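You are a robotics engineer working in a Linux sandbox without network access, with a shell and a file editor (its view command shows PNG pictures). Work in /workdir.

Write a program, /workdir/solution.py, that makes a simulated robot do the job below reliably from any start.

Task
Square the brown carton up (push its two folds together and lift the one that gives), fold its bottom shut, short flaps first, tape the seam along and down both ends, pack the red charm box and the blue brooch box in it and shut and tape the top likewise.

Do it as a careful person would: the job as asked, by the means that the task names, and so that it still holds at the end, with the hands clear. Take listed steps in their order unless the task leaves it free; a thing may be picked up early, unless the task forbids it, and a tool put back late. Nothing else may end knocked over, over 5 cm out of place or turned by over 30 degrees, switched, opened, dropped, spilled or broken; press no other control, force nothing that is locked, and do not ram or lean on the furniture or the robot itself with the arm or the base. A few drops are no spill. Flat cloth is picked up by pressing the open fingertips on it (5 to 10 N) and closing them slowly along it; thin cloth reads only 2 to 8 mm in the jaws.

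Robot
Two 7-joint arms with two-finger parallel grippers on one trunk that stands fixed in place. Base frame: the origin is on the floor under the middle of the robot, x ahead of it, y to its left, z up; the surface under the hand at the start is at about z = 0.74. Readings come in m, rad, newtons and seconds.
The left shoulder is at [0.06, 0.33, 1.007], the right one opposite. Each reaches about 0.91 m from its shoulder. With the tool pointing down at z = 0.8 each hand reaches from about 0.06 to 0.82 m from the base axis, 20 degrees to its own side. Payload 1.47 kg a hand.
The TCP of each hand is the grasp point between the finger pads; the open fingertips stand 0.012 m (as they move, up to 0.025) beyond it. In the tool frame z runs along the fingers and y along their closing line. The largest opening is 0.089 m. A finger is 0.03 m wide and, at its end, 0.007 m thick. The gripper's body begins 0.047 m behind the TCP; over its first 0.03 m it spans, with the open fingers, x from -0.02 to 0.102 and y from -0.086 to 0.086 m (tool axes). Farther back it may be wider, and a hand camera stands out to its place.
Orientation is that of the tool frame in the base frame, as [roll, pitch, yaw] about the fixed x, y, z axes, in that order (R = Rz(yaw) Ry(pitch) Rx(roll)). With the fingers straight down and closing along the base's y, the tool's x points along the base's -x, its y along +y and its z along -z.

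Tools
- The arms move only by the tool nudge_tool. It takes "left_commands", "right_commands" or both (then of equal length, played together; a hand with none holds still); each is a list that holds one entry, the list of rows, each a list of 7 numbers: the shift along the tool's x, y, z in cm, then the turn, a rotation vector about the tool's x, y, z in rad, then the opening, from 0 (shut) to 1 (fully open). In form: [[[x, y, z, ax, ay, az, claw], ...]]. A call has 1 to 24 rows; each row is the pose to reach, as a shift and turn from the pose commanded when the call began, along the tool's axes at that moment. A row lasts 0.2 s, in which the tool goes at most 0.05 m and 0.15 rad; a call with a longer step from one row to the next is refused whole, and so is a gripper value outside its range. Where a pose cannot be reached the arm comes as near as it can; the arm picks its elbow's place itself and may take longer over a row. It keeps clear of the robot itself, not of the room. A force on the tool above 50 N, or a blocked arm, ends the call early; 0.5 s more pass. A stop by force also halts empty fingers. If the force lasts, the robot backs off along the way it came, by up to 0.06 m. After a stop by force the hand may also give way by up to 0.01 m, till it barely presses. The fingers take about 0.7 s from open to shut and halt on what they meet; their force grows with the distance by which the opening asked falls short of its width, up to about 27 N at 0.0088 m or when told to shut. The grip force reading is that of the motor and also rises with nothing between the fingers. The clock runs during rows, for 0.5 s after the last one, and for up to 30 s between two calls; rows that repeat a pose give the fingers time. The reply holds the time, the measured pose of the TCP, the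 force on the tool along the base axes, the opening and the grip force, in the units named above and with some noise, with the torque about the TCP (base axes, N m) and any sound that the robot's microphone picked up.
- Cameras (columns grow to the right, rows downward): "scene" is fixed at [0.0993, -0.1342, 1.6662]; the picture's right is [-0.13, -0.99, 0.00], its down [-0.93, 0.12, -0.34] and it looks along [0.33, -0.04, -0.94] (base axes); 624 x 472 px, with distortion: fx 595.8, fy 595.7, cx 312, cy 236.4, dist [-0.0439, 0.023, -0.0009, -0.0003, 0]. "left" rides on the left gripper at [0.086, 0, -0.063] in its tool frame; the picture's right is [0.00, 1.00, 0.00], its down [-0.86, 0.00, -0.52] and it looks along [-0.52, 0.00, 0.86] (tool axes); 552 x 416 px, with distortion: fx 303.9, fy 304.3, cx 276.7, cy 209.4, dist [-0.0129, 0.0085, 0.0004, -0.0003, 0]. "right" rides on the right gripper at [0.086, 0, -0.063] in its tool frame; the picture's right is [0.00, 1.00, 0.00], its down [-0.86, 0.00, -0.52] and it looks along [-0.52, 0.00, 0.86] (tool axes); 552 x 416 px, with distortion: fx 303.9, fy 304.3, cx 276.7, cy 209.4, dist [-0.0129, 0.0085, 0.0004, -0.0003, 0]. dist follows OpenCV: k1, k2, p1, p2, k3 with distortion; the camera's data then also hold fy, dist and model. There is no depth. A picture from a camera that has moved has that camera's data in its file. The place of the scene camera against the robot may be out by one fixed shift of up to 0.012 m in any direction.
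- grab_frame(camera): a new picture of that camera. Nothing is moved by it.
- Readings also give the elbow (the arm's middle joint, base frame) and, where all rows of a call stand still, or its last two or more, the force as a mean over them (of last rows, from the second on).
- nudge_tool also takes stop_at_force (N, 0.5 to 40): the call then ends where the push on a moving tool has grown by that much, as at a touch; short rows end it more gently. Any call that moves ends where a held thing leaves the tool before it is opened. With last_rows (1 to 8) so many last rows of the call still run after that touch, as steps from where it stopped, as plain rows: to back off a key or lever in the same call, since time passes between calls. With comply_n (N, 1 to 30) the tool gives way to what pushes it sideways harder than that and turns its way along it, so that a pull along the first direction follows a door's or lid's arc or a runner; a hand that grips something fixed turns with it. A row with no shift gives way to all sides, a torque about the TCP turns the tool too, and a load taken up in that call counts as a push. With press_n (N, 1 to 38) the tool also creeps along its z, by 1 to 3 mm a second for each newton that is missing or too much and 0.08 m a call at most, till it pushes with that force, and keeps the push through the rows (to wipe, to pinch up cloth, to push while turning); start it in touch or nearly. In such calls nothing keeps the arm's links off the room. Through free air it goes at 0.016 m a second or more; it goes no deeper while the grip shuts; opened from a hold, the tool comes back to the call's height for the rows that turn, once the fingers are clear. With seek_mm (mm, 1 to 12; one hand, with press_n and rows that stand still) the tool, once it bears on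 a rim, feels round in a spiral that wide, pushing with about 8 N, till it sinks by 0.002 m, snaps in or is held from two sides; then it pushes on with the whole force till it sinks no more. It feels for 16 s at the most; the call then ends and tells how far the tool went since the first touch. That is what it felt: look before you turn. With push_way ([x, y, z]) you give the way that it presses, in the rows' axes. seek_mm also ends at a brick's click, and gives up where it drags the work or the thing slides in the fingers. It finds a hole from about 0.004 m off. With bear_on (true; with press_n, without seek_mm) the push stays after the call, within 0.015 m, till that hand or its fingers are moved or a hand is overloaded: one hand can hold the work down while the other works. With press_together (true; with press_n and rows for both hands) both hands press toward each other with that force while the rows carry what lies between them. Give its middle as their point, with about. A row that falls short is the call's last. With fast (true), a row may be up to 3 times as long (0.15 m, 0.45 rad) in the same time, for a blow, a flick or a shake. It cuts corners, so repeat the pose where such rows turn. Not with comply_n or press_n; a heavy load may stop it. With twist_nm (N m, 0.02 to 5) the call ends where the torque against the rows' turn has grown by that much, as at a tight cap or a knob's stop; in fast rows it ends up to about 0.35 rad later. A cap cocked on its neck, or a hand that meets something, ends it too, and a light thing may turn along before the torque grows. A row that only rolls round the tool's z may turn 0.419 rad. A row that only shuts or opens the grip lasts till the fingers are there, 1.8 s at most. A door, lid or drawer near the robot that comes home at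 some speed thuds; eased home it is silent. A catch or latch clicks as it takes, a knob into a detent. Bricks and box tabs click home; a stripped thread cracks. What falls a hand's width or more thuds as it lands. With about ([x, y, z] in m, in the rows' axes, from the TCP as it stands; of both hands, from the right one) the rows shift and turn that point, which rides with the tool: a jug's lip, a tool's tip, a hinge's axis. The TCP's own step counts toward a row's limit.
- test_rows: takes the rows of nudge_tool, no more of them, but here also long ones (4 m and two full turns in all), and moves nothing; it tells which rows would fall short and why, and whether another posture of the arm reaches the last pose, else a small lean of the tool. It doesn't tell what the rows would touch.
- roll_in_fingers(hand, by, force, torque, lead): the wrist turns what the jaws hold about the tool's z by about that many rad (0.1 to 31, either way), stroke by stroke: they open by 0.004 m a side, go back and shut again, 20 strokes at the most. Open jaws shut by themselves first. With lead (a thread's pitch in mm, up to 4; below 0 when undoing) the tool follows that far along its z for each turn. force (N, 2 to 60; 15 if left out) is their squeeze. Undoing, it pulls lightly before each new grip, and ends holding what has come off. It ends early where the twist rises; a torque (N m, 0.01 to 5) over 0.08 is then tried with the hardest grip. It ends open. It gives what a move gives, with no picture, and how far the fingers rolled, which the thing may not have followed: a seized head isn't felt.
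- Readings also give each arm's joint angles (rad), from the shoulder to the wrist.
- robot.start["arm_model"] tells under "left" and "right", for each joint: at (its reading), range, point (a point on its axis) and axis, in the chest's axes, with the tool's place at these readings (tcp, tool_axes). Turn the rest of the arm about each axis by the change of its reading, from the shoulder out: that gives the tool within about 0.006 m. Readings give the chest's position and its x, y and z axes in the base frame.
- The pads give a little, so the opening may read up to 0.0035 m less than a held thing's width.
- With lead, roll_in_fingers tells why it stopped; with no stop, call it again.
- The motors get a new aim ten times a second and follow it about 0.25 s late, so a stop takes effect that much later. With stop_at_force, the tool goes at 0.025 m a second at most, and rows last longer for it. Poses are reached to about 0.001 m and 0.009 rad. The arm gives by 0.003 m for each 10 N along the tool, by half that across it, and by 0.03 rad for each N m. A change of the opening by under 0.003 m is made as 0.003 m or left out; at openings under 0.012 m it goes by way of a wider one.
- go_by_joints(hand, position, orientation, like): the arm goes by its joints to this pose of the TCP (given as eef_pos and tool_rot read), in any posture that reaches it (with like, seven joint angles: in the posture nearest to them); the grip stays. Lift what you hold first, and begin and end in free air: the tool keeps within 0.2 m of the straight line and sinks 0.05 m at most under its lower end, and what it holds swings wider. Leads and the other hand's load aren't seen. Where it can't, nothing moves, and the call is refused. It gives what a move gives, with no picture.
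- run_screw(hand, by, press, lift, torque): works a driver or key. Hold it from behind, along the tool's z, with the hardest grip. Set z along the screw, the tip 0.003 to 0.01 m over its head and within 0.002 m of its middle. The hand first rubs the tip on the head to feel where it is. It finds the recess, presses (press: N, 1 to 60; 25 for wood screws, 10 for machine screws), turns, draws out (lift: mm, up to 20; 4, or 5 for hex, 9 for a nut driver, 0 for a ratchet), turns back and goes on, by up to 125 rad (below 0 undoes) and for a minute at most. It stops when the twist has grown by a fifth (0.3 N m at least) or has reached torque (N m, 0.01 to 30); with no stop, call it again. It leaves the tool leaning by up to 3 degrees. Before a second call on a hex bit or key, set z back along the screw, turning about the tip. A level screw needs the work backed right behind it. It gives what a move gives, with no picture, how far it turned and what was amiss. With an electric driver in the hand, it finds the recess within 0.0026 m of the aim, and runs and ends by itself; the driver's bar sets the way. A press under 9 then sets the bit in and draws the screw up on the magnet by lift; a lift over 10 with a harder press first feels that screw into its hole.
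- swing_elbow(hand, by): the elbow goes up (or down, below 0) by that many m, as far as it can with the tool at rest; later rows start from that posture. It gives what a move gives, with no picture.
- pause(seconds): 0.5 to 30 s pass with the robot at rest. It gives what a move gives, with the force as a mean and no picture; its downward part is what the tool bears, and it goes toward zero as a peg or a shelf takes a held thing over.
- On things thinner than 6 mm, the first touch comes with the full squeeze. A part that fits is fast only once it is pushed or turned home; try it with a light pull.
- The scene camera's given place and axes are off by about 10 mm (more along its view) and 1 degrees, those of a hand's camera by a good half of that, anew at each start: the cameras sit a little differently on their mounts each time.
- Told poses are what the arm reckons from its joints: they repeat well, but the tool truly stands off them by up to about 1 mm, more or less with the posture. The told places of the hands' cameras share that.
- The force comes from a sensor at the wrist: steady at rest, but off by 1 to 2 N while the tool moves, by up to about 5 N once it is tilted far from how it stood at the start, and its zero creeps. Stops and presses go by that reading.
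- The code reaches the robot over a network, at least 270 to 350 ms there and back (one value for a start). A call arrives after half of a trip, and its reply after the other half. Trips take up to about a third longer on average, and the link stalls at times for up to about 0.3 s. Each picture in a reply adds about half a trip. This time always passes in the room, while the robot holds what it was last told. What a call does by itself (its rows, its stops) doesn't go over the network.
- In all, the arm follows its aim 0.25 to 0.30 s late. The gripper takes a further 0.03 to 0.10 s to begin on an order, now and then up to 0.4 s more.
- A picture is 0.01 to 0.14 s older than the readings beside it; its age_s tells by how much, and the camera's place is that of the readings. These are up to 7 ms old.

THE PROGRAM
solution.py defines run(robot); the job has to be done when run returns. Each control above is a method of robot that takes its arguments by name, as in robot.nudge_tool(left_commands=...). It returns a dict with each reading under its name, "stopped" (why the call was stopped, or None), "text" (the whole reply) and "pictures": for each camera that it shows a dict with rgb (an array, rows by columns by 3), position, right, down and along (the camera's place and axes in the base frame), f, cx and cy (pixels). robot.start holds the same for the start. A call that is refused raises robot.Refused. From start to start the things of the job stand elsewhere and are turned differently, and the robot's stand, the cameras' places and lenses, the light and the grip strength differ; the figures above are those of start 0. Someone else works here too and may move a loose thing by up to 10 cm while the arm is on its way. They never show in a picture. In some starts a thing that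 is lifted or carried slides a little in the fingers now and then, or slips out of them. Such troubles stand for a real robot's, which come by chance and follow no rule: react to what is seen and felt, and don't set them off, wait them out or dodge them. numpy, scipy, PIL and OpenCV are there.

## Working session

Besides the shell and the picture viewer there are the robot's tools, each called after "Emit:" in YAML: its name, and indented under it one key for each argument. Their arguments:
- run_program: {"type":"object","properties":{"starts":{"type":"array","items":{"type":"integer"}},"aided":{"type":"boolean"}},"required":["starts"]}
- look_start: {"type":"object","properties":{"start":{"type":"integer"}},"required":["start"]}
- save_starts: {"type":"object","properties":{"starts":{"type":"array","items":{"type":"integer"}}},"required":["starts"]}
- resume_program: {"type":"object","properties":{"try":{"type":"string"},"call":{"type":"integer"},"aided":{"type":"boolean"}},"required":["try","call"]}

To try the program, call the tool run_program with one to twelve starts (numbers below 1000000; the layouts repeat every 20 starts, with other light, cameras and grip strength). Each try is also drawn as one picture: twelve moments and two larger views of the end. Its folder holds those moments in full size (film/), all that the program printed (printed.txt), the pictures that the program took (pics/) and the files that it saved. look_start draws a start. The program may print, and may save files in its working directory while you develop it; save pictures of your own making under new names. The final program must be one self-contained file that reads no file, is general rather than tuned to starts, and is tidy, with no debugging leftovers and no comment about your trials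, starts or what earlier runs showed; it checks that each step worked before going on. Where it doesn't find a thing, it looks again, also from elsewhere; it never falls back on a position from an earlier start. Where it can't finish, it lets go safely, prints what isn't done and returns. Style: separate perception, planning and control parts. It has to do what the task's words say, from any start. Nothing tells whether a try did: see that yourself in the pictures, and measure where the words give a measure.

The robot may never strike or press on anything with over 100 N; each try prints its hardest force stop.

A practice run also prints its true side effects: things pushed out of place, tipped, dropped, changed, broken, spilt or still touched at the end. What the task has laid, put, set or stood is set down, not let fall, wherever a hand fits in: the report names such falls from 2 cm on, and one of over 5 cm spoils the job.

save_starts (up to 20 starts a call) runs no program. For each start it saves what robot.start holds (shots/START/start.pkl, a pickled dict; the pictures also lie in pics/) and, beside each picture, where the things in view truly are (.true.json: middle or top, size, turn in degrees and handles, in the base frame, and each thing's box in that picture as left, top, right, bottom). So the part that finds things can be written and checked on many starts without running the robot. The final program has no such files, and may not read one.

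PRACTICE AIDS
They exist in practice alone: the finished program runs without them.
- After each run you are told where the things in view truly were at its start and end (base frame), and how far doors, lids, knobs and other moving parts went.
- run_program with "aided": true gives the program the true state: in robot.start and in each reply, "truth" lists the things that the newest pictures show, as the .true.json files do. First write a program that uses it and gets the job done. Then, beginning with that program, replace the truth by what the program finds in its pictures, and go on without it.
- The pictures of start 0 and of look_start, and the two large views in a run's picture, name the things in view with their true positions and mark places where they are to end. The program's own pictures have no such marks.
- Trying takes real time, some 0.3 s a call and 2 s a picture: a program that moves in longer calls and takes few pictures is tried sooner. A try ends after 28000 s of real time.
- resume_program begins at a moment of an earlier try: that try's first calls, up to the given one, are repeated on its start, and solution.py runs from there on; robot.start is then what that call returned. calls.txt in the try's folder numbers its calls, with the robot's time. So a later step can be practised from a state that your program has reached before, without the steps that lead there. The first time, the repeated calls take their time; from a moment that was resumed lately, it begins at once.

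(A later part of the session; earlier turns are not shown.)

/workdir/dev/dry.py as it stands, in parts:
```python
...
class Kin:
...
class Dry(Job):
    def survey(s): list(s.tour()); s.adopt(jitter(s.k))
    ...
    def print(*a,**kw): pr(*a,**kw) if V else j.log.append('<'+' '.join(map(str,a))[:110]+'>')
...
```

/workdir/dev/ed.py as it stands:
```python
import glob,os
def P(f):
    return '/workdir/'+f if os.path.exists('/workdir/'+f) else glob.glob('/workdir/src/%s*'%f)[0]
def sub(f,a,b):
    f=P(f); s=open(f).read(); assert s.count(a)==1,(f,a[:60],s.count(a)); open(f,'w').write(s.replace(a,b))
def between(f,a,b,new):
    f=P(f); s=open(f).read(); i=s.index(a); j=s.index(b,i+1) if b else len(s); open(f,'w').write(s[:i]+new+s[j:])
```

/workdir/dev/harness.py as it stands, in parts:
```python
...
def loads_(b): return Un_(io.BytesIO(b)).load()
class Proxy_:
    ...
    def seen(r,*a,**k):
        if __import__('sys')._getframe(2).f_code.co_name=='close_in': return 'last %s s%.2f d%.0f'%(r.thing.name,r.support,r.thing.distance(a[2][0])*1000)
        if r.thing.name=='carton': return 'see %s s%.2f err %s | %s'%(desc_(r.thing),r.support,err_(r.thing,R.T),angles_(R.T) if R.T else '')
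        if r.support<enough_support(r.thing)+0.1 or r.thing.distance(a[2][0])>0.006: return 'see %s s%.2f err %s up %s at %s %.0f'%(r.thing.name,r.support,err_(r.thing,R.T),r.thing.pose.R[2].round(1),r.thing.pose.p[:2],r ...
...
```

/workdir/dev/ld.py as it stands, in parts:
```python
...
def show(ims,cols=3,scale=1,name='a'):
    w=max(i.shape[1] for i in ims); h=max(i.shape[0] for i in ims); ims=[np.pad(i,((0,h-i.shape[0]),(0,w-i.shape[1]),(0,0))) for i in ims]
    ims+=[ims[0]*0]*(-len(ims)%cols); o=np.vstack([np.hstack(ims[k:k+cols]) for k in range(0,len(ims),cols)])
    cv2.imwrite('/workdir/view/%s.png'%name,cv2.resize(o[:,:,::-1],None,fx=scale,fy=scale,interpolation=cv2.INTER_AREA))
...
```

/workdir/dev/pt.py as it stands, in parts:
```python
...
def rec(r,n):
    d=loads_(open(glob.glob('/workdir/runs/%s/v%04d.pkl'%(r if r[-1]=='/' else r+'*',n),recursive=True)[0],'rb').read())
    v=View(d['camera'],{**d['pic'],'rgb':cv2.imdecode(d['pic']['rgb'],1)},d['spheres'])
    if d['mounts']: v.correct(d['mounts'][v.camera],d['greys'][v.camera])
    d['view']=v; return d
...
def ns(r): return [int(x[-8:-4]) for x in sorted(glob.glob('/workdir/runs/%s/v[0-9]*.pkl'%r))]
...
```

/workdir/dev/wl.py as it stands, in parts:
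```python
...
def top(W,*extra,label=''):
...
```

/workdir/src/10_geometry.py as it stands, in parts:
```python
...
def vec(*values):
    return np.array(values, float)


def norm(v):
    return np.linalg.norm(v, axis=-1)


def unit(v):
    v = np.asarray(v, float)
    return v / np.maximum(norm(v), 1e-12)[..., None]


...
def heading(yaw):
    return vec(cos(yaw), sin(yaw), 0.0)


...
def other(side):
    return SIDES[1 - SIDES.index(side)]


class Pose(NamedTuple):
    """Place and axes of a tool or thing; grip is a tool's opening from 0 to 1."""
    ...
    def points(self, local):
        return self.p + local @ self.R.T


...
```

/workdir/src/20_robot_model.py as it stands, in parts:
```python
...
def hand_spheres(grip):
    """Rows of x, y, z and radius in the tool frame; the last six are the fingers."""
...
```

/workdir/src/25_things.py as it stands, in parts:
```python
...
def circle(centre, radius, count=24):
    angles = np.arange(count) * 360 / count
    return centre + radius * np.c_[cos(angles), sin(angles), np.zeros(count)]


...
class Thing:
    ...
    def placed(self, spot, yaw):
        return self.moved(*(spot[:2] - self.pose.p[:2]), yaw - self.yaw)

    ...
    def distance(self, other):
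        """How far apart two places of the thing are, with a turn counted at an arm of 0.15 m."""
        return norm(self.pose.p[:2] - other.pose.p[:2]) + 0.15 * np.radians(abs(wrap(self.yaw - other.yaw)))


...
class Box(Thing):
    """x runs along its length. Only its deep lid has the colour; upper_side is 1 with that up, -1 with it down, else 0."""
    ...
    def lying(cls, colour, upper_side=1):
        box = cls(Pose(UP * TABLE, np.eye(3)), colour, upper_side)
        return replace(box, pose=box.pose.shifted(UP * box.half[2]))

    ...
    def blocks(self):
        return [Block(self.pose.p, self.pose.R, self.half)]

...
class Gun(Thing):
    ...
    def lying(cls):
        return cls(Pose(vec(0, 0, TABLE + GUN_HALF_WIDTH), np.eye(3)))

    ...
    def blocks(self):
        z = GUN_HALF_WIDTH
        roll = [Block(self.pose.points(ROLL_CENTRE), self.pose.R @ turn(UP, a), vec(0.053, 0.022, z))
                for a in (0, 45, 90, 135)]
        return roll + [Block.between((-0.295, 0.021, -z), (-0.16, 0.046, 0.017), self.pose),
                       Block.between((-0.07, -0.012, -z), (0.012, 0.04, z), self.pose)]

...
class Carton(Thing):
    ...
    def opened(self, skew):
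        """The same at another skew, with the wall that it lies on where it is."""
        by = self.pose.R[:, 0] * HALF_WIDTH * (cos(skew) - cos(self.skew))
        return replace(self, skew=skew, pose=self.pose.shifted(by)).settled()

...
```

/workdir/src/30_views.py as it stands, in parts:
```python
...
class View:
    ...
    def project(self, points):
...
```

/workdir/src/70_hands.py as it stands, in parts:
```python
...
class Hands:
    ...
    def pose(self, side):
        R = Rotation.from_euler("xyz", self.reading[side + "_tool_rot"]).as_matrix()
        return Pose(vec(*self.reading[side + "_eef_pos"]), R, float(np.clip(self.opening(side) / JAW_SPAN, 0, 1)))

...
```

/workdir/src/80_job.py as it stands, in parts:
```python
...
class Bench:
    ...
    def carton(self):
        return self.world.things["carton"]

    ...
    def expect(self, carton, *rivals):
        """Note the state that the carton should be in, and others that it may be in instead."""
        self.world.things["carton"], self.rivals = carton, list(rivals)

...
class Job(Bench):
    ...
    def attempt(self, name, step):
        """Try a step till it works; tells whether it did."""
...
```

View /workdir/runs/071_start79/film.png

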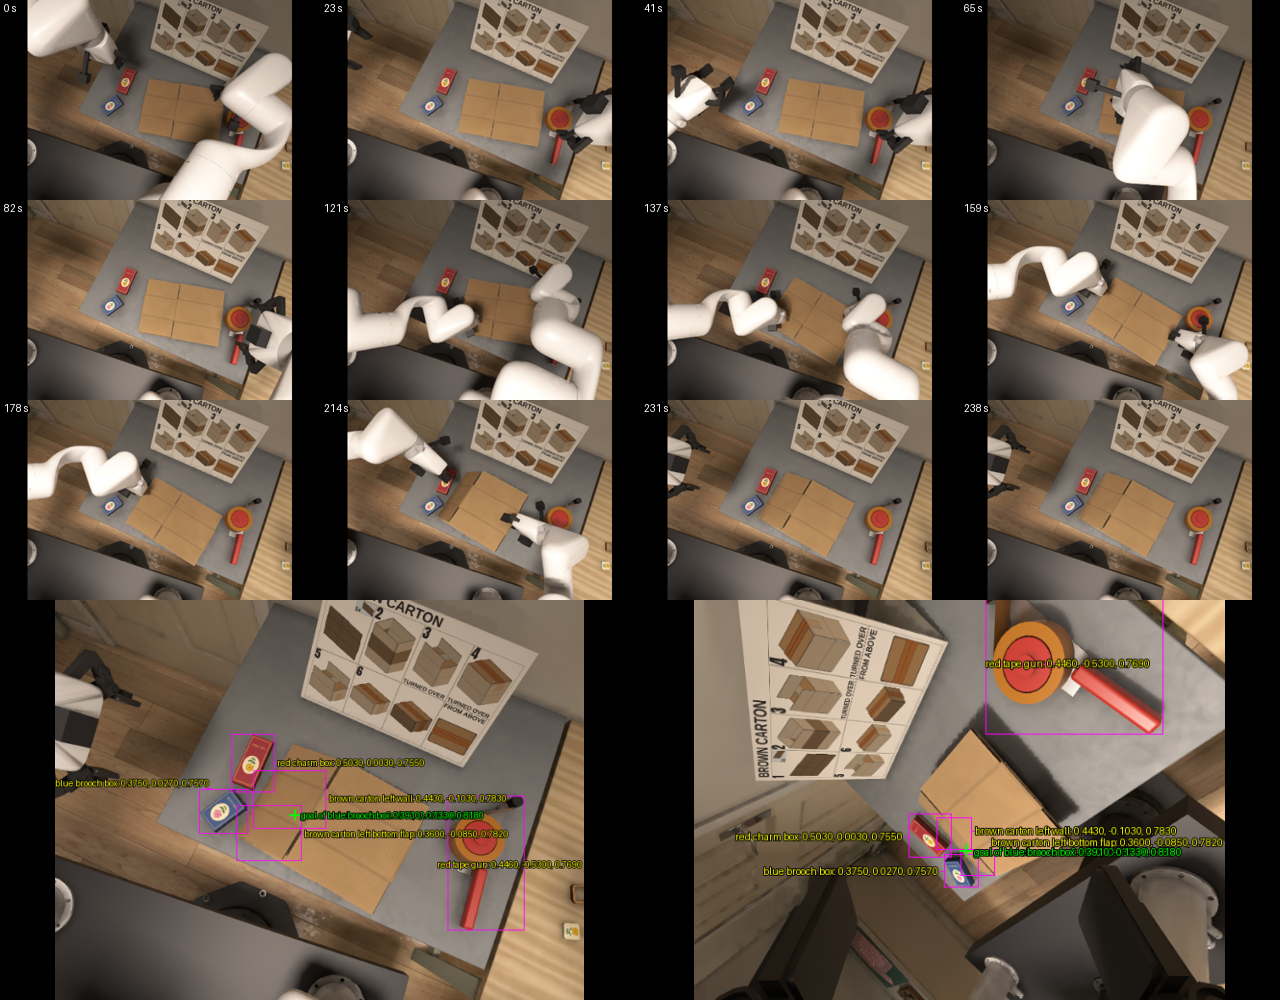

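```bash
cd /workdir && cat src/50_motion_planning.py; sed -n 1,75p src/20_robot_model.py
```

```text
# ======================================================================================
# Planning: postures and routes
# ======================================================================================

FINGER_SPHERES = 6
NO_LOAD = np.zeros((0, 4))
ROUTE_MARGIN = 0.025


class Track(NamedTuple):
    """The postures that an arm takes along a path, with its hull and the path's stage at each."""
    choice: tuple
    stages: list
    q: np.ndarray
    centres: np.ndarray
    radii: np.ndarray
    cost: float

    def gap(self, other):
        """The least distance from another arm that moves in step."""
        return sphere_gap(self.centres, self.radii, other.centres, other.radii).min()

    def gap_during(self, stages, other):
        """The least distance, in some stages, from another arm anywhere on its track."""
        return sphere_gap(self.centres[np.isin(self.stages, stages), None], self.radii, other.centres, other.radii).min()


def sphere_gap(centres, radii, other_centres, other_radii):
    squares = (centres ** 2).sum(-1)[..., :, None] + (other_centres ** 2).sum(-1)[..., None, :]
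    apart = np.sqrt(np.maximum(squares - 2 * centres @ other_centres.swapaxes(-1, -2), 0))
    return (apart - radii[:, None] - other_radii).min((-1, -2))


def block_gaps(centres, radii, blocks):
    gaps = np.ones(centres.shape[:-1])
    for block in blocks:
        gaps = np.minimum(gaps, block.distance(centres) - radii)
    return gaps


def self_gap(centres, radii):
    return sphere_gap(centres[..., Arm.WRIST:, :], radii[Arm.WRIST:], centres[..., :Arm.TRUNK, :], radii[:Arm.TRUNK])


class Planner:
    """Finds postures for tool paths, and routes between postures, clear of what stands around."""

    def __init__(self, arms):
        self.arms = arms
        self.random = np.random.default_rng(1)

    def tracks(self, side, skill, choices, blocks, work=(), load=NO_LOAD, near=None, start=None, seeds=5):
        """The workable ways for one arm to do a skill with any of some choices, cheapest first.

        Fingers and load may touch the table. The hand may touch the work, the arm's links may not.
        """
        arm, paths = self.arms[side], [skill(*choice) for choice in choices]
        blocks = [*blocks, self.arms[other(side)].pedestal]
        stages = [stage for stage, poses in paths[0].items() for _ in poses]
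        paths = [sum(path.values(), []) for path in paths]
        p = np.array([[pose.p for pose in path] for path in paths])
        R = np.array([[pose.R for pose in path] for path in paths])
        hand = np.array([np.r_[hand_spheres(pose.grip), load] for pose in paths[0]])
        body = len(hand[0]) - len(load) - FINGER_SPHERES
        tool = p[:, :, None] + hand[..., :3] @ R.swapaxes(-1, -2)
        gaps = block_gaps(tool, hand[0, :, 3], blocks)
        gaps[..., :body] = np.minimum(gaps[..., :body], tool[..., :body, 2] - hand[0, :body, 3] - TABLE) - 0.003
        room = gaps.min((1, 2))
        stretch = norm(p - 0.22 * R[..., 2] - arm.shoulder)
        index = np.flatnonzero((room > 0) & (stretch.max(1) < 0.76) & (stretch.min(1) > 0.16))
        if not len(index):
            return []
        if start is None:
            q, index = arm.seeds(p[index, 0], R[index, 0], seeds).reshape(-1, 7), np.repeat(index, seeds)
        else:
            q = np.tile(start, (len(index), 1))
        postures = np.zeros((len(index), 0, 7))
        for t in range(p.shape[1]):
            fresh = t == 0 and start is None
            q, miss = arm.solve(p[index, t], R[index, t], q, 8 if fresh else 4,
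                                0.1 * fresh * (np.arange(len(q)) % 2)[:, None])
            good = (miss < 0.001) & (arm.leeway(q) > 0.12)
            q, index, postures = q[good], index[good], np.concatenate([postures, q[:, None]], 1)[good]
            if not len(index):
                return []
        centres, radii = arm.hull(postures, hand)
        links = slice(Arm.TRUNK, len(Arm.LINKS))
        link_room = np.minimum(block_gaps(centres[..., links, :], radii[links], [*blocks, *work]),
                               centres[..., links, 2] - radii[links] - TABLE).min((1, 2)) - 0.008
        room = np.minimum(room[index], np.minimum(link_room, self_gap(centres, radii).min(1) + 0.01))
        travel = 0.05 + 4 * norm(np.diff(p, axis=1)) + norm(to_rotvec(R[:, 1:] @ R[:, :-1].swapaxes(-1, -2)))
        haste = np.abs(np.diff(postures, axis=1)).max(2) / travel[index]
        cost = (np.abs(postures - arm.REST).max(1) @ vec(0.15, 0.2, 0.2, 0.15, 0.12, 0.08, 0.05)
                + 4 * np.maximum(0, 0.45 - arm.leeway(postures).min(1))
                + 2 * np.maximum(0, 0.9 - postures[..., 3].min(1))
                + 0.5 * np.maximum(0, haste.max(1, initial=0) - 1.5)
                + 30 * np.maximum(0, 0.02 - room))
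        if near is not None:
            cost += 0.06 * norm(postures[:, 0] - near)
        return [Track(choices[index[i]], stages, postures[i], centres[i], radii, cost[i])
                for i in np.argsort(cost) if room[i] > 0]

    def pair(self, skill, variants, blocks, work=(), depth=12):
        """The cheapest tracks, by side, for a skill whose two roles the arms share; None if there are none."""
        pairs = []
        for role in (1, -1):
            left = self.tracks("left", skill, [(role, *v) for v in variants], blocks, work)
            right = left and self.tracks("right", skill, [(-role, *v) for v in variants], blocks, work)
            pairs += itertools.product(left[:depth], right[:depth])
        for a, b in sorted(pairs, key=lambda two: two[0].cost + two[1].cost):
            if a.gap(b) > 0.004:
                return {"left": a, "right": b}
        return None

    def route(self, side, start, goal, hand, blocks, other_hull, cares=()):
        """Postures that lead from start to goal by straight joint moves; None if there is no way.

        cares give margins, for the tool's place and axes, that are to stay above zero or else no worse than
        at the route's ends. All but the first are given up, one by one, where they leave no way.
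        """
        arm = self.arms[side]
        floors = [min(0, *care(*arm.forward(np.array([start, goal]))[:2])) - 0.01 for care in cares]

        def room(q):
            centres, radii = arm.hull(q, hand)
            moving, sizes = centres[..., Arm.TRUNK:, :], radii[Arm.TRUNK:]
            gaps = np.minimum(block_gaps(moving, sizes, blocks), moving[..., 2] - sizes - TABLE).min(-1)
            gaps = np.minimum(gaps, sphere_gap(moving, sizes, *other_hull))
            gaps = np.minimum(gaps, self_gap(centres, radii) + ROUTE_MARGIN)
            for care, floor in zip(cares, floors):
                gaps = np.where(care(*arm.forward(q)[:2]) > floor, gaps, -1.0)
            return gaps

        if sphere_gap(*arm.hull(goal, hand), *other_hull) < 0:
            return None
        ends = [(end, room(end) - 0.004) for end in (start, goal)]

        def free(a, b, samples):
            q = a[..., None, :] + (b - a)[..., None, :] * np.linspace(0, 1, samples)[:, None]
            needed = np.minimum.reduce([least + 0.025 * norm(q - end) for end, least in ends])
            return (room(q) >= np.minimum(needed, ROUTE_MARGIN)).all(-1)

        def first_free(routes):
            routes.sort(key=lambda r: norm(np.diff([start, *r], axis=0)).sum())
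            for r in routes[:12]:
                if all(free(a, b, 48) for a, b in zip([start, *r], r)):
                    return r
            return None

        found = first_free([[goal]])
        for spread in (0.25, 0.5, 0.9):
            if found:
                break
            share = self.random.uniform(size=(2, 160, 1))
            vias = start + (goal - start) * share[0]
            vias[:, :6] += 0.6 * share[1] * (arm.REST - vias)[:, :6]
            vias = arm.within_limits(vias + spread * self.random.normal(size=vias.shape) * (arm.SPREAD + 0.2))
            vias = vias[(room(vias) > ROUTE_MARGIN) & (arm.leeway(vias) > 0.12)]
            out, back = free(start, vias, 14), free(goal, vias, 14)
            found = first_free([[via, goal] for via in vias[out & back]])
            if not found and out.any() and back.any():
                a, b = map(np.array, zip(*itertools.product(vias[out][:16], vias[back][:16])))
                linked = free(a, b, 14)
                found = first_free([[x, y, goal] for x, y in zip(a[linked], b[linked])])
        if not found and len(cares) > 1:
            return self.route(side, start, goal, hand, blocks, other_hull, cares[:-1])
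        return found


def carrying_cares(grasp, table):
    """A load is never turned over, and is best carried level and low over the table, in case it slips."""
    def upright(R):
        return (R @ grasp.R[2])[..., 2]

    return (lambda p, R: upright(R) + 0.3, lambda p, R: table.inset(p) - 0.04,
            lambda p, R: TABLE + 0.33 - p[..., 2], lambda p, R: upright(R) - cos(25))


def camera_pose(eye, target, roll, grip=1.0):
    """The tool pose for a picture from eye toward target; with no roll the picture's top is ahead."""
    axes = frame(target - eye, vec(0.0, -1.0, 0.0)) @ turn(UP, roll)
    return Pose(eye, axes).carry(CAMERA_MOUNT.inverse()).gripping(grip)


# ======================================================================================
# Model of the robot
# ======================================================================================

JAW_SPAN = 0.0888
FINGER_HALF_WIDTH = 0.015
FINGER_THICKNESS = 0.007
CAMERA_MOUNT = Pose(vec(0.086, 0.0, -0.063), frame(vec(-0.516, 0.0, 0.8566), vec(0.0, 1.0, 0.0)))


def finger_reach(grip):
    """How far the fingertips stand beyond the TCP."""
    return np.sqrt(0.055 ** 2 - (0.0445 * grip - 0.009) ** 2) - 0.030


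def tip_at(point, R, grip=0.0):
    """The tool pose that has the middle between the fingertips at a point."""
    return Pose(point - R[:, 2] * finger_reach(grip), R, grip)


def touching(point, normal, R, grip=0.0):
    """The tool pose whose fingertips just touch a surface, given its outward normal."""
    half = vec(FINGER_HALF_WIDTH, FINGER_THICKNESS + grip * JAW_SPAN / 2)
    return tip_at(point + normal * (half @ np.abs(normal @ R[:, :2])), R, grip)


def hand_spheres(grip):
    """Rows of x, y, z and radius in the tool frame; the last six are the fingers."""
    jaw, tip = grip * JAW_SPAN / 2, finger_reach(grip) - 0.007
    knuckle = np.interp(grip, (0.0, 0.62, 1.0), (0.038, 0.062, 0.073))
    rows = [(0, 0, -0.195, 0.044), (0, 0, -0.152, 0.048), (-0.036, 0, -0.107, 0.030),
            (0.090, 0, -0.083, 0.026), (0.055, 0, -0.110, 0.016)]
    for s in (-1, 1):
        rows += [(0, s * 0.020, -0.115, 0.037), (0, s * 0.025, -0.073, 0.033), (0, s * knuckle, -0.057, 0.016)]
    for s in (-1, 1):
        rows += [(0, s * (jaw + 0.006), tip - 0.030, 0.016),
                 (0.009, s * (jaw + 0.002), tip, 0.007), (-0.009, s * (jaw + 0.002), tip, 0.007)]
    return np.array(rows)


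class Arm:
    """Kinematics and a hull of spheres for one arm; all methods work on batches of postures."""

    REST = vec(0.0, 0.0, 0.0, 2.0, 0.0, 1.0, 0.0)
    SPREAD = vec(0.8, 0.55, 0.7, 0.65, 1.1, 0.8, 0.0)
    # Spheres round the links: joint, shifts along two joints' axes (mirrored for the right arm), radius.
    LINKS = ((1, 1, 0.020, 0, 0.000, 0.065), (1, 1, 0.000, 0, 0.180, 0.070), (1, 1, -0.060, 2, 0.000, 0.060),
             (1, 1, -0.060, 2, -0.090, 0.055), (1, 1, -0.020, 2, -0.170, 0.058), (1, 1, 0.000, 2, -0.240, 0.055),
             (3, 3, 0.040, 4, 0.000, 0.060), (3, 3, -0.040, 4, 0.000, 0.060), (4, 4, 0.290, 5, 0.000, 0.062),
             (4, 4, 0.230, 5, 0.000, 0.055), (4, 4, 0.170, 5, 0.015, 0.055), (4, 4, 0.110, 5, 0.070, 0.040),
             (4, 4, 0.050, 5, 0.080, 0.040), (4, 4, 0.000, 5, 0.045, 0.050), (4, 4, 0.000, 5, -0.020, 0.050),
             (6, 6, 0.090, 5, 0.000, 0.055))
    TRUNK, WRIST = 5, 13

    def __init__(self, model, chest):
        self.zero = np.array(model["at"], float)
        self.limits = np.array(model["range"], float)
        self.pivots = chest.points(np.array(model["point"], float))
        self.axes = unit(np.array(model["axis"], float) @ chest.R.T)
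        tool_axes = Rotation.from_matrix(np.array(model["tool_axes"]).T).as_matrix()
        self.tool = chest.carry(Pose(np.array(model["tcp"], float), tool_axes))
        self.skews = np.array([np.cross(np.eye(3), a) for a in self.axes])
        self.shoulder = self.pivots[1]
        self.pedestal = Block(self.shoulder - UP * 0.1, np.eye(3), vec(0.09, 0.11, 0.19))
        self.mirror = np.sign(self.shoulder[1])
        self.link_mix = np.zeros((len(self.LINKS), 14))
        for mix, (joint, first, along_first, second, along_second, _) in zip(self.link_mix, self.LINKS):
            mix[[joint, 7 + first, 7 + second]] = 1, along_first * self.mirror, along_second * self.mirror
        self.link_radii = np.array([link[-1] for link in self.LINKS])
        self.roll_sign = np.sign(self.axes[6] @ self.tool.R[:, 2])
        samples = self.within_limits(self.REST + self.SPREAD * np.random.default_rng(0).normal(size=(40000, 7)))
        p, R, _, _ = self.forward(samples)
        self.samples, self.sample_axes, self.index = samples, R, cKDTree(self.signature(p, R))

    @staticmethod
```

```bash
cd /workdir/runs/071_start79 && python3 -c "
import cv2,numpy as np
a=[cv2.imread(f) for f in ('pics/101_scene.png','pics/134_left.png','film/09_214s.png')]
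a=[cv2.resize(x,(int(x.shape[1]*420/x.shape[0]),420)) for x in a]
cv2.imwrite('/workdir/view/a.png',np.hstack(a))"; cut -c1-170 calls.txt | sed -n 112,128p
```

```text
112 188.3 s grab_frame
113 188.8 s grab_frame
114 191.1 s nudge_tool
115 192.4 s pause
116 197.2 s nudge_tool
117 201.4 s nudge_tool
118 203.1 s nudge_tool
119 204.9 s nudge_tool
120 213.9 s nudge_tool
121 218.2 s nudge_tool
122 220.0 s go_by_joints
123 221.9 s go_by_joints
124 223.7 s go_by_joints
125 225.4 s nudge_tool
126 227.2 s go_by_joints
127 228.7 s nudge_tool
128 229.0 s grab_frame
```

View /workdir/view/a.png

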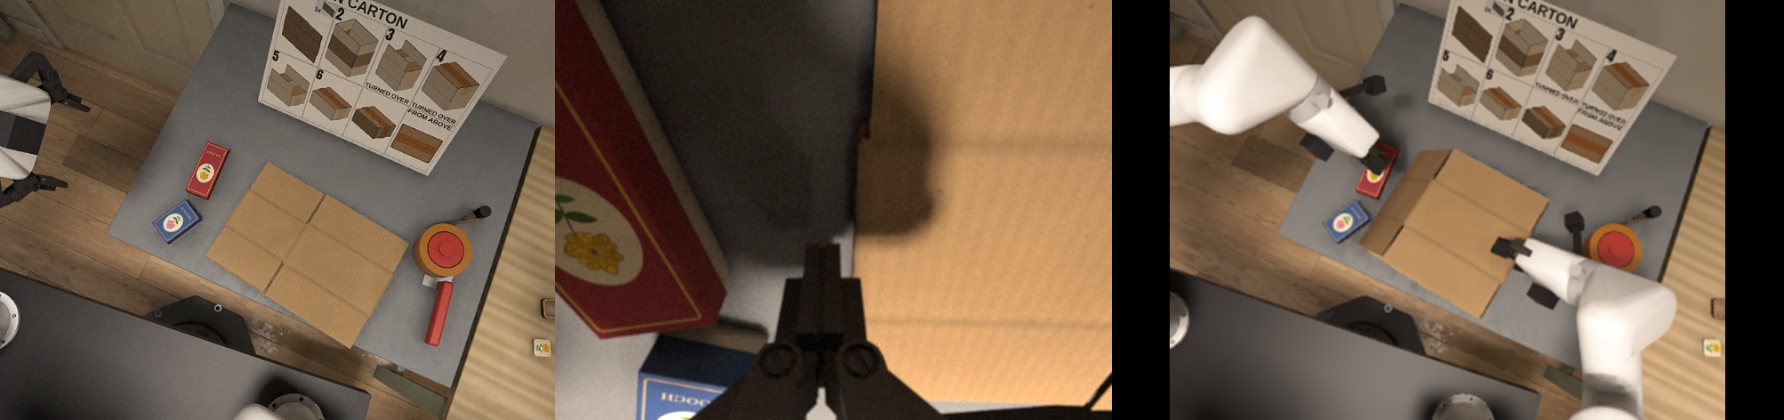

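```bash
cd /workdir && cat > solution.py <<'E'
import numpy as np,cv2
def run(robot):
    s=robot.start
    for k in ('left_eef_pos','left_tool_rot','left_wrist_force','left_moment','left_joint angles','right_wrist_force','left_opening'): print(k,s[k])
    for c in ('scene','left','right'): robot.grab_frame(camera=c)
E
```

```text
(no output)
```

Emit:
resume_program:
  try: "071_start79"
  call: 117
  aided: true

```text
start 79: the program ran to its end; ended at 203 s after 3 calls; force stops 1, the hardest at 68 N; side effects: carton right is still touched; carton back is still touched; carton left is still touched; order charms is still touched; picture: runs/072_start79/film.png
truly, at the start (base frame, m): brown carton middle [0.44, -0.206, 0.742], turned -83.0 degrees; red charm box middle [0.503, 0.003, 0.755], turned 86.0 degrees; brown carton inside top [0.395, -0.211, 0.818], turned -83.0 degrees; blue brooch box middle [0.375, 0.026, 0.757], turned 56.0 degrees; brown carton back wall middle [0.458, -0.354, 0.751], turned to 178.0 degrees (shut 90.0, open 0.0); red tape gun middle [0.446, -0.53, 0.769], turned -1.0 degrees; brown carton back top flap middle [0.546, -0.343, 0.751], turned to 0.0 degrees (shut 90.0, open 0.0); brown carton back bottom flap middle [0.37, -0.365, 0.751], turned to 0.0 degrees (shut 90.0, open 0.0); brown carton front top flap middle [0.528, -0.195, 0.742], turned to 0.0 degrees (shut 90.0, open 0.0); brown carton left wall middle [0.436, -0.176, 0.748], turned to 2.0 degrees (shut 90.0, open 0.0); brown carton front bottom flap middle [0.351, -0.216, 0.742], turned to 0.0 degrees (shut 90.0, open 0.0); brown carton left top flap middle [0.52, -0.165, 0.748], turned to 0.0 degrees (shut 90.0, open 0.0); brown carton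 left bottom flap middle [0.352, -0.186, 0.748], turned to 0.0 degrees (shut 90.0, open 0.0); carton leaflet middle [0.767, -0.267, 0.873], turned -98.0 degrees
truly, at the end (base frame, m): brown carton middle [0.422, -0.184, 0.743], turned -104.0 degrees; red charm box middle [0.503, 0.003, 0.755], turned 86.0 degrees; blue brooch box middle [0.375, 0.026, 0.757], turned 56.0 degrees; brown carton left wall middle [0.448, -0.082, 0.819], turned to 87.6 degrees (shut 90.0, open 0.0); brown carton right wall middle [0.395, -0.289, 0.82], turned to 87.6 degrees (shut 90.0, open 0.0); brown carton left top flap middle [0.53, -0.104, 0.819], turned to 0.0 degrees (shut 90.0, open 0.0); brown carton left bottom flap middle [0.366, -0.062, 0.819], turned to 0.4 degrees (shut 90.0, open 0.0); brown carton back wall middle [0.421, -0.188, 0.896], turned to 92.4 degrees (shut 90.0, open 0.0); brown carton right bottom flap middle [0.313, -0.268, 0.82], turned to -0.0 degrees (shut 90.0, open 0.0); brown carton right top flap middle [0.477, -0.311, 0.82], turned to -0.1 degrees (shut 90.0, open 0.0); brown carton back bottom flap middle [0.335, -0.166, 0.896], turned to 0.0 degrees (shut 90.0, open 0.0); brown carton back top flap middle [0.507, -0.21, 0.896], turned to 0.5 degrees (shut 90.0, open 0.0); brown carton front top flap middle [0.508, -0.206, 0.743], turned to 0.0 degrees (shut 90.0, open 0.0); brown carton front bottom flap middle [0.336, -0.161, 0.743], turned to 0.0 degrees (shut 90.0, open 0.0); red tape gun middle [0.446, -0.53, 0.769], turned -1.0 degrees; carton leaflet middle [0.767, -0.267, 0.873], turned -98.0 degrees
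truly, parts that move: brown carton back wall turns from 90 (shut) to 0 (open) degrees: 178 at the start, 92 to 178 on the way, 92.4 at the end; brown carton back top flap turns from 90 (shut) to 0 (open) degrees: 0 at the start, 0 to 0.5 on the way, 0.5 at the end; brown carton back bottom flap turns from 90 (shut) to 0 (open) degrees: 0 at the start, 0 to 0 on the way, 0 at the end; brown carton front top flap turns from 90 (shut) to 0 (open) degrees: 0 at the start, 0 to 0 on the way, 0 at the end; brown carton left wall turns from 90 (shut) to 0 (open) degrees: 2 at the start, 2 to 88 on the way, 87.6 at the end; brown carton front bottom flap turns from 90 (shut) to 0 (open) degrees: 0 at the start, 0 to 0 on the way, 0 at the end; brown carton left top flap turns from 90 (shut) to 0 (open) degrees: 0 at the start, 0 to 0 on the way, 0 at the end; brown carton left bottom flap turns from 90 (shut) to 0 (open) degrees: 0 at the start, 0 to 0.4 on the way, 0.4 at the end
left_eef_pos [0.4545, -0.0583, 0.7686]
left_tool_rot [2.539, -0.003, -0.248]
left_wrist_force [0.5, 1.3, -0.5]
left_moment [-0.07, 0.03, 0.02]
left_joint angles [-0.091, 0.682, 0.773, 2.112, 0.361, 0.346, -0.065]
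right_wrist_force [0.0, -1.5, 0.6]
left_opening 0.0
```

```bash
cd /workdir && cat dev/dry.py; cat dev/faults.py; cat dev/ld.py
```

```text
# kinematic dry run of the real Job: python3 dev/dry.py <starts>  (start>=100: layout s%20 jittered)
exec(open('/workdir/dev/wl.py').read())
import traceback
V=os.environ.get('V')
class Kin:
    class Refused(Exception): pass
    def __init__(s,k):
        s.start=start(k%20); s.h=Hands(Fake(s.start)); s.q={d:s.h.joints(d) for d in SIDES}; s.cmd={d:s.h.pose(d) for d in SIDES}; s.n=0; s.gap=(1,0)
    def rep(s):
        s.n+=1; r=dict(text='heard: rip, snap',stopped=None)
        for d in SIDES:
            p=s.h.arms[d].pose(s.q[d]); r.update({d+'_eef_pos':p.p,d+'_tool_rot':Rotation.from_matrix(p.R).as_euler('xyz'),d+'_joint angles':s.q[d],d+'_opening':s.cmd[d].grip*JAW_SPAN})
        return r
    def pause(s,**k): return s.rep()
    def go_by_joints(s,hand,like,**k): s.q[hand]=vec(*like); s.cmd[hand]=s.h.arms[hand].pose(s.q[hand],s.cmd[hand].grip); return s.rep()
    def nudge_tool(s,**k):
        for d in SIDES:
            c=s.cmd[d]
            for r in k.get(d+'_commands',[[]])[0]:
                p=c.carry(Pose(vec(*r[:3])/100,Rotation.from_rotvec(r[3:6]).as_matrix(),r[6])); s.q[d],_=s.h.arms[d].solve(p.p,p.R,s.q[d],3); s.cmd[d]=p
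        return s.rep()
rng=np.random.default_rng(0)
TRUE={}; F=os.environ.get('F')
def refine(views,thing): return Sighting(thing,0.0 if thing.name in TRUE else 1.0)
def tape_shown(*a): return [None]
def follow_up(views,world,guesses,anywhere=False):
    g=guesses[0]
    if g.name in TRUE: return Sighting(TRUE.pop(g.name),1.0)
    return Sighting(g.moved(*rng.normal(size=3)*(0.003,0.003,1.0)) if len(guesses)>1 else g,1.0)
Hands.bear=lambda s,w,f,*a:f
Hands.holds=lambda s,d:bool(len(s.load[d])) or sys._getframe(1).f_code.co_name!='withdraw'
Eyes.look=lambda s,*c:[]
def grasp_(self,paths,width): pass
Worker.grasp=grasp_
Worker.square=lambda s,p:s.play(p,'down','pop','rise','pin','overfold','back','leave')
def jitter(k):
    r=np.random.default_rng(k); W,_=world(k%20)
    if k<100: return W
    for n in list(W.things):
        for _ in range(200):
            t=W.things[n].moved(*r.normal(size=3)*{'carton':(0.02,0.03,25),'tape gun':(0.02,0.015,6)}.get(n,(0.04,0.04,60)))
            c=np.concatenate([b.corners() for b in t.blocks()]); c=np.concatenate([(c[:,None]*a+c*(1-a)).reshape(-1,3) for a in (0,.17,.33,.5)])
            if W.room(c,n)>0.006 and W.table.inset(c).min()>(-0.02 if n=='carton' else 0.015): W.things[n]=t; break
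    return W
class Dry(Job):
    def survey(s): list(s.tour()); s.adopt(jitter(s.k))
    def present_grasp(s,d): return s.held[d].grasp
    def is_inside(s,b): return b.name not in s.lost and b.name not in s.world.things
    def scatter(s,th,spread,upset):
        W=s.world
        for i in range(2000):
            t=th.upsets()[s.r.choice(len(th.upsets()),p=[.6,.2,.2] if isinstance(th,Box) else [.4,.3,.15,.15])] if upset else th
            t=t.moved(*s.r.normal(size=3)*(spread*(1+i/100),spread*(1+i/100),40 if upset else 10))
            c=np.concatenate([b.corners() for b in t.blocks()]); c=np.concatenate([(c[:,None]*a+c*(1-a)).reshape(-1,3) for a in (0,.17,.33,.5)])
            if W.room(c,t.name)>0.002 and W.table.inset(c).min()>-0.01: return t
    def fault(s,kind,name):
        key=(kind,name,len(s.packed))
        if not F or kind not in F or ('b' if 'box' in name else 'g' if 'gun' in name else 'c') not in F or key in s.done: return False
        s.done.add(key); return True
    def drop(s,d):
        th=s.held[d].thing; now=s.in_hand(d); u=s.r.uniform(); t=s.scatter(th.placed(th.pose.p*(1-u)+s.carton.pose.p*u,th.yaw+u*wrap(now.yaw-th.yaw)),0.04,True)
        TRUE[th.name]=t; s.lost[th.name]=s.let_go(d); s.log.append('DROP%d'%t.upper_side); s.last=(copy(s.world).having(t),); raise Setback('')
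    def right_gun(s):
        u=s.locate(Gun.name).upper_side; super().right_gun(); g=s.lost[Gun.name]; s.log.append('R%d>%d'%(u,g.upper_side))
        if u<0<g.upper_side: TRUE[Gun.name]=g.upsets()[2].moved(*g.pose.R[:2,1]*0.04,0)
    def sound_grasp(s,d,lee):
        if s.fault('d',s.held[d].thing.name): s.drop(d)
        return super().sound_grasp(d,lee)
    def approach(s,name,planning):
        if name in s.world.things and s.fault('m',name): TRUE[name]=s.scatter(s.world.things[name],0.045,False); s.log.append('MOVE'); s.last=(s.world.having(TRUE[name]),)
        plan,paths=super().approach(name,planning); f=getattr(plan.skill(s.world.things[name]),'func').__name__
        s.log.append('%s%s'%(f[:4],'' if plan.cost<1 else ' %.1f'%plan.cost)); 
        if V: print(s.log[-1],plan.goal and (plan.goal.pose.p,plan.goal.yaw),'%.0f'%(time.time()-t0),flush=True)
        return plan,paths
    def tape_is_missing(s):
        pc=s.mover.point_camera; n=[]
        def f(side,eye,t,*a): r=pc(side,eye,t,*a); n.append('y' if r else '.'); return r
        s.mover.point_camera=f; r=super().tape_is_missing(); del s.mover.point_camera; s.log.append(''.join(n)); return r
    def tape(s,e): s.log.append('TAPE %.1f'%worst(s.tactics.tape(s.carton))); super().tape(e)
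if __name__=='__main__':
  for k in map(int,sys.argv[1:]):
    R=Kin(k); j=Dry(R); j.k=k; j.log=[]; j.done=set(); j.r=np.random.default_rng(k+1000*int(os.environ.get('S',0))); t0=time.time(); pr=print
    def print(*a,**kw): pr(*a,**kw) if V else j.log.append('<'+' '.join(map(str,a))[:110]+'>')
    try: j.do()
    except Exception: j.log.append(traceback.format_exc()[-700:])
    print=pr; print(k,'n%d %.0fs'%(R.n,time.time()-t0),*j.log,flush=True)
# faults.py F step0 step1 seeds runs...  : dry-run with injected drops (d) / moves (m) of boxes (b) / gun (g) from saved states
import os,sys; os.environ['F']=sys.argv[1]; A=sys.argv[2:]
exec(open('/workdir/dev/dry.py').read().split("if __name__")[0]); exec(open('/workdir/dev/harness.py').read().split('def angles_')[0])
pr=print; ims=[]; bad=[]
for r in sum([sorted(glob.glob('/workdir/runs/%s*'%a)) for a in A[3:]],[]):
  for seed in range(*map(int,A[2].split(':'))):
    f=r+'/state_%02d.pkl'%int(A[0])
    if not os.path.exists(f): continue
    S=loads_(open(f,'rb').read()); k=int(r.split('start')[1]); j=Dry(Kin(k)); j.log=[]; j.done=set(); j.r=np.random.default_rng(k+1000*seed); TRUE.clear()
    vars(j).update({a:b for a,b in S['job'].items() if a in vars(j)}); j.adopt(j.world); j.mover.blocks=lambda:ROBOT_STAND; j.mover.stand_by(); j.adopt(j.world); t0=time.time()
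    def print(*a): j.log.append('<'+str(a[0]).split(': ')[-1][:50]+'>')
    try: ok=all(j.attempt(*st) for st in j.steps()[int(A[0]):int(A[1])])
    except Exception: ok=False; j.log.append(traceback.format_exc()[-500:])
    print=pr
    if ok and not os.environ.get('L'): print('ok%.0f'%(time.time()-t0),end=' ',flush=True); continue
    print('\n',k,seed,ok,'%.0fs'%(time.time()-t0),*[x for x,y in zip(j.log,[0]+j.log) if x!=y and x!='<>'],flush=True)
    if not ok: ims.append(top(j.world,label='%d/%d'%(k,seed))); bad.append((k,seed,j.world,j.homes))
while len(ims)%4: ims.append(ims[0]*0+255)
if ims: cv2.imwrite('/workdir/view/f_%s.png'%sys.argv[1],np.vstack([np.hstack(ims[i:i+4]) for i in range(0,len(ims),4)])[...,::-1])
open('/tmp/bad_%s.pkl'%sys.argv[1],'wb').write(dumps_(bad))
import sys,pickle,time,glob,json,os
exec(''.join(open(f).read() for f in sorted(glob.glob('/workdir/src/[1-8]*.py'))))
np.set_printoptions(precision=3,suppress=True,linewidth=200)
SURV=sorted(glob.glob('/workdir/runs/03[012]_start*/survey.pkl'),key=lambda f:int(f.split('start')[1].split('/')[0]))
def start(s): return pickle.load(open('/workdir/shots/%d/start.pkl'%s,'rb'))
def shot_truth(s):
    T={}
    for f in glob.glob('/workdir/shots/%d/pics/*.true.json'%s):
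        d=json.load(open(f)); T.update({t['name']:t for t in (d['things'] if isinstance(d,dict) else d)})
    return T
def survey(f,cal=True):
    s=int(f.split('start')[1].split('/')[0]); data,T=pickle.load(open(f,'rb')); T={**shot_truth(s),**T}
    views=[View(*d) for d in data]
    if cal:
        c=f[:-4]+'_cal.pkl'
        if not os.path.exists(c): pickle.dump({k:tuple(v) for k,v in calibrate(views).items()},open(c,'wb'))
        fx={k:Pose(*v) for k,v in pickle.load(open(c,'rb')).items()}
        for c in fx:
            own=[v for v in views if v.camera==c]
            for v in own: v.correct(fx[c],(0,0))
            g=table_tint(own)
            for v in own: v.correct(fx[c],g)
    return s,views,T
def show(ims,cols=3,scale=1,name='a'):
    w=max(i.shape[1] for i in ims); h=max(i.shape[0] for i in ims); ims=[np.pad(i,((0,h-i.shape[0]),(0,w-i.shape[1]),(0,0))) for i in ims]
    ims+=[ims[0]*0]*(-len(ims)%cols); o=np.vstack([np.hstack(ims[k:k+cols]) for k in range(0,len(ims),cols)])
    cv2.imwrite('/workdir/view/%s.png'%name,cv2.resize(o[:,:,::-1],None,fx=scale,fy=scale,interpolation=cv2.INTER_AREA))
class Fake:
    def __init__(s,st): s.start=st
```

```bash
cd /workdir && export OMP_NUM_THREADS=1 OPENBLAS_NUM_THREADS=1 && python3 - <<'E'
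exec(open('dev/ed.py').read())
sub('20','''        rows += [(0, s * 0.020, -0.115, 0.037), (0, s * 0.025, -0.073, 0.033), (0, s * knuckle, -0.057, 0.016)]
''','''        rows += [(0, s * 0.020, -0.115, 0.037), (0, s * 0.025, -0.073, 0.033), (0, s * knuckle, -0.057, 0.016),
                 (0, s * (jaw + 0.02), tip - 0.05, 0.02)]
''')
E
ls runs/072_start79/pics; python3 - <<'E'
exec(open('/workdir/dev/pt.py').read())
P=Pose(vec(0.4545,-0.0583,0.7686),Rotation.from_euler('xyz',[2.539,-0.003,-0.248]).as_matrix())
b=Box.lying('red').placed(vec(.503,.003),-4).blocks()[0]
S=hand_spheres(0); print(((b.distance(P.points(S[:,:3]))-S[:,3])*1000).round(1))
# hull against pictures in which one hand sees the other from the side
ims=[];best=[]
for r in ('062_start45/','062_start50/'):
  for n in ns(r):
    d=loads_(open('/workdir/runs/%s/v%04d.pkl'%(r,n),'rb').read())
    if d['camera']=='scene' or not d['mounts']: continue
    o=other(d['camera']); T=d['tools'][o]; c=vec(*d['pic']['position']); m=T.points(vec(0,0,-.04)); w=unit(m-c)
    if w@vec(*d['pic']['along'])>.8: best.append((abs(w@T.R[:,0])**3/norm(m-c),r,n,o))
best.sort(reverse=True); seen=[]
for sc,r,n,o in best:
    if any(r==a and abs(n-b)<12 for a,b in seen): continue
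    seen.append((r,n)); d=rec(r,n); v=d['view']; T=d['tools'][o]; S=hand_spheres(T.grip); C=T.points(S[:,:3]); px=v.project(C); z=(C-v.pose.p)@v.pose.R[:,2]
    m=v.project(T.points(vec(0,0,-.05))); k=1700*z.mean()/v.focal[0]; M=np.array([[k,0,200-k*m[0]],[0,k,200-k*m[1]]]); im=cv2.warpAffine(v.rgb,M,(400,400)); im=np.uint8(255*(im/255)**.6)
    for p,rr,zz in zip(px,S[:,3],z): cv2.circle(im,tuple(np.int32(M@np.r_[p,1])),int(k*rr*v.focal[0]/zz),(0,255,0),1)
    ims.append(im)
    if len(ims)==4: break
show(ims,4)
E
```

```text
145_scene.json
145_scene.png
146_left.json
146_left.png
147_right.json
147_right.png
[116.3  75.8  57.1  41.7  73.4  45.   11.6   8.   -5.2  67.7  42.1  60.9  31.9  11.2  41.1  38.   22.4  44.4  41.2]
```

View /workdir/view/a.png

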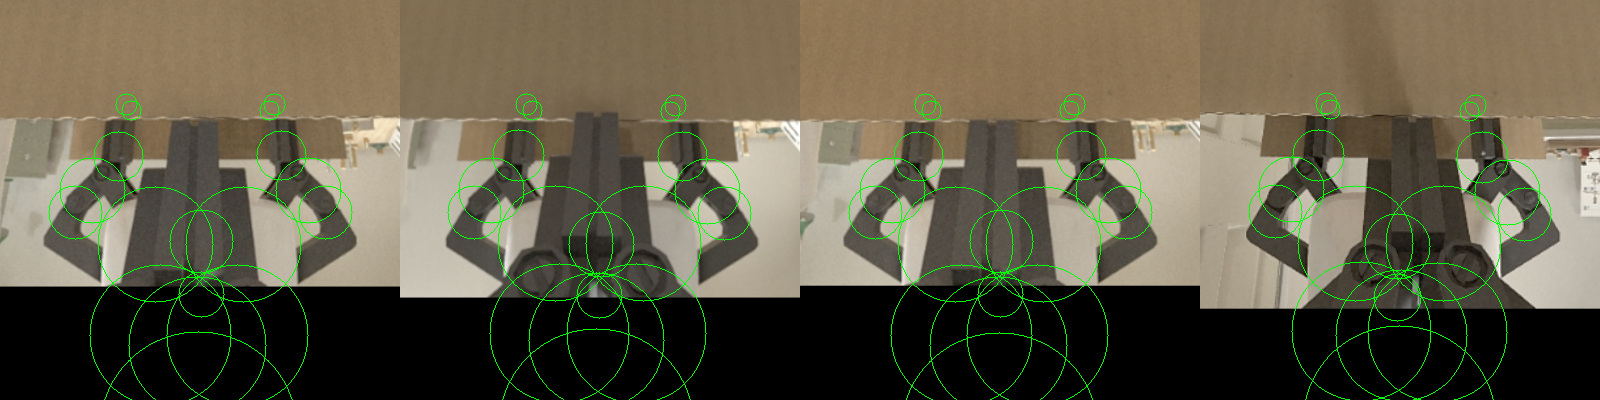

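```bash
cd /workdir && export OMP_NUM_THREADS=1 OPENBLAS_NUM_THREADS=1 && python3 - <<'E'
exec(open('dev/ed.py').read())
sub('20','''    knuckle = np.interp(grip, (0.0, 0.62, 1.0), (0.038, 0.062, 0.073))
''','''    knuckle = [np.interp(grip, (0.0, 0.62, 1.0), way) for way in ((0.041, 0.062, 0.073), (-0.044, -0.055, -0.066))]
''')
sub('20','''(0, s * 0.025, -0.073, 0.033), (0, s * knuckle, -0.057, 0.016),
                 (0, s * (jaw + 0.02), tip - 0.05, 0.02)]
''','''(0, s * 0.025, -0.073, 0.033),
                 (0, s * knuckle[0], knuckle[1], 0.017), (0, s * (jaw + 0.02), tip - 0.052, 0.016)]
''')
exec(open('/workdir/dev/pt.py').read())
P=Pose(vec(0.4545,-0.0583,0.7686),Rotation.from_euler('xyz',[2.539,-0.003,-0.248]).as_matrix())
b=Box.lying('red').placed(vec(.503,.003),-4).blocks()[0]
S=hand_spheres(0); print(((b.distance(P.points(S[:,:3]))-S[:,3])*1000).round(1))
E
cat dev/wl.py
cat > /tmp/e.py <<'E'
import os,sys
exec(open('/workdir/dev/dry.py').read().split("if __name__")[0])
j=Dry(Kin(19)); j.k=19; j.log=[]; j.done=set(); j.survey(); t0=time.time()
c=j.carton.placed(vec(.434,-.143)+0.075*heading(-103)[:2],-103).opened(30); j.expect(c)
print(j.carton.yaw,j.attempt('sq',j.square),j.log)
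cv2.imwrite('/workdir/view/a.png',top(j.world)[...,::-1])
E
python3 /tmp/e.py
```

```text
[116.3  75.8  57.1  41.7  73.4  45.   11.6  -5.4   0.2  67.7  42.1  57.8  36.3  11.2  41.1  38.   22.4  44.4  41.2]
exec(open('/workdir/dev/ld.py').read())
WS=pickle.load(open('/workdir/dev/worlds.pkl','rb'))
H=Hands(Fake(start(0))); P=Planner(H.arms)
def world(s):
    (tp,_,w),lf,th=WS[s]; W=World(Table(Pose(*tp),w),[Block(*b) for b in lf])
    for t in (Carton.flat(),Box.lying('red'),Box.lying('blue'),Gun.lying()): W.things[t.name]=t.placed(*th[t.name])
    return W,Tactics(P,W)
def standing(end):
    return Carton(Pose(np.zeros(3),frame(UP*end,X))).settled()
def why(side,skill,choice,blocks,work=(),load=NO_LOAD,seeds=12):
    arm=P.arms[side]; path=skill(*choice); st=[k for k,v in path.items() for _ in v]; path=sum(path.values(),[])
    p=np.array([x.p for x in path]); R=np.array([x.R for x in path]); hand=np.array([np.r_[hand_spheres(x.grip),load] for x in path])
    body=len(hand[0])-len(load)-FINGER_SPHERES; tool=p[:,None]+hand[...,:3]@R.swapaxes(-1,-2); gaps=block_gaps(tool,hand[0,:,3],blocks)
    gaps[...,:body]=np.minimum(gaps[...,:body],tool[...,:body,2]-hand[0,:body,3]-TABLE)-0.003
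    s=norm(p-0.22*R[...,2]-arm.shoulder); k=np.unravel_index(gaps.argmin(),gaps.shape)
    o='%s %s room %.3f@%s/%d stretch %.2f-%.2f'%(side,choice if len(str(choice))<40 else '',gaps.min(),st[k[0]],k[1],s.min(),s.max())
    q=arm.seeds(p[:1],R[:1],seeds)[0]; Q=np.zeros((len(q),0,7))
    for t in range(len(p)):
        q,m=arm.solve(p[t],R[t],q,8 if t==0 else 4,0.1*(t==0)*(np.arange(len(q))%2)[:,None]); g=(m<0.001)&(arm.leeway(q)>0.12)
        if not g.any(): return print(o,'IK lost at',t,st[t],m.min().round(4),q[m.argmin()].round(2))
        q,Q=q[g],np.concatenate([Q,q[:,None]],1)[g]
    c,r=arm.hull(Q,hand); L=slice(Arm.TRUNK,len(Arm.LINKS))
    print(o,'n',len(Q),'link',np.minimum(block_gaps(c[...,L,:],r[L],[*blocks,*work]),c[...,L,2]-r[L]-TABLE).min((1,2)).max().round(3),'self',self_gap(c,r).min(1).max().round(3))
def pairwhy(skill,vl,vr,blocks,work=()):
    a=P.tracks('left',skill,[vl],blocks,work); b=P.tracks('right',skill,[vr],blocks,work)
    if not a: why('left',skill,vl,blocks,work)
    if not b: why('right',skill,vr,blocks,work)
    if a and b:
        x,y=max(itertools.product(a,b),key=lambda t:t[0].gap(t[1])-0.001*(t[0].cost+t[1].cost)); G=sphere_gap(x.centres,x.radii,y.centres,y.radii); t=G.argmin(); g=norm(x.centres[t][:,None]-y.centres[t])-x.radii[:,None]-y.radii
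        print('cost %.2f %.2f gap %.3f at %d %s spheres'%(x.cost,y.cost,G[t],t,x.stages[t]),np.array(np.unravel_index(g.argmin(),g.shape))-16,'q',x.q.min(0).round(1),x.q.max(0).round(1),y.q.min(0).round(1),y.q.max(0).round(1))
def top(W,*extra,label=''):
    S=300; im=np.full((250,370,3),255,np.uint8)
    def px(p): return np.int32(np.c_[(0.45-p[:,1])*S,(0.92-p[:,0])*S])
    def poly(p,c): cv2.polylines(im,[cv2.convexHull(px(p))],True,c,1,cv2.LINE_AA)
    poly(W.table.pose.points(np.array([(0,0,0),(0,W.table.width,0),(TABLE_DEPTH,0,0),(TABLE_DEPTH,W.table.width,0.)])),(120,120,120))
    for b in W.fixtures[:4]: poly(b.corners(),(0,0,0))
    for n,t in W.things.items():
        for b in t.blocks(): poly(b.corners(),{'carton':(150,100,0),'red box':(255,0,0),'blue box':(0,0,255),'tape gun':(255,120,0)}[n])
    for t in extra: poly(t.blocks()[0].corners(),(0,170,0))
    cv2.putText(im,str(label),(4,16),0,0.55,(0,0,0),1); return im
Could not sq yet: the hands have no room at the carton
Could not sq yet: the hands have no room at the carton
Could not sq yet: the hands have no room at the carton
Could not sq yet: the hands have no room at the carton
Could not sq yet: the hands have no room at the carton
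-102.99999999999999 False []
```

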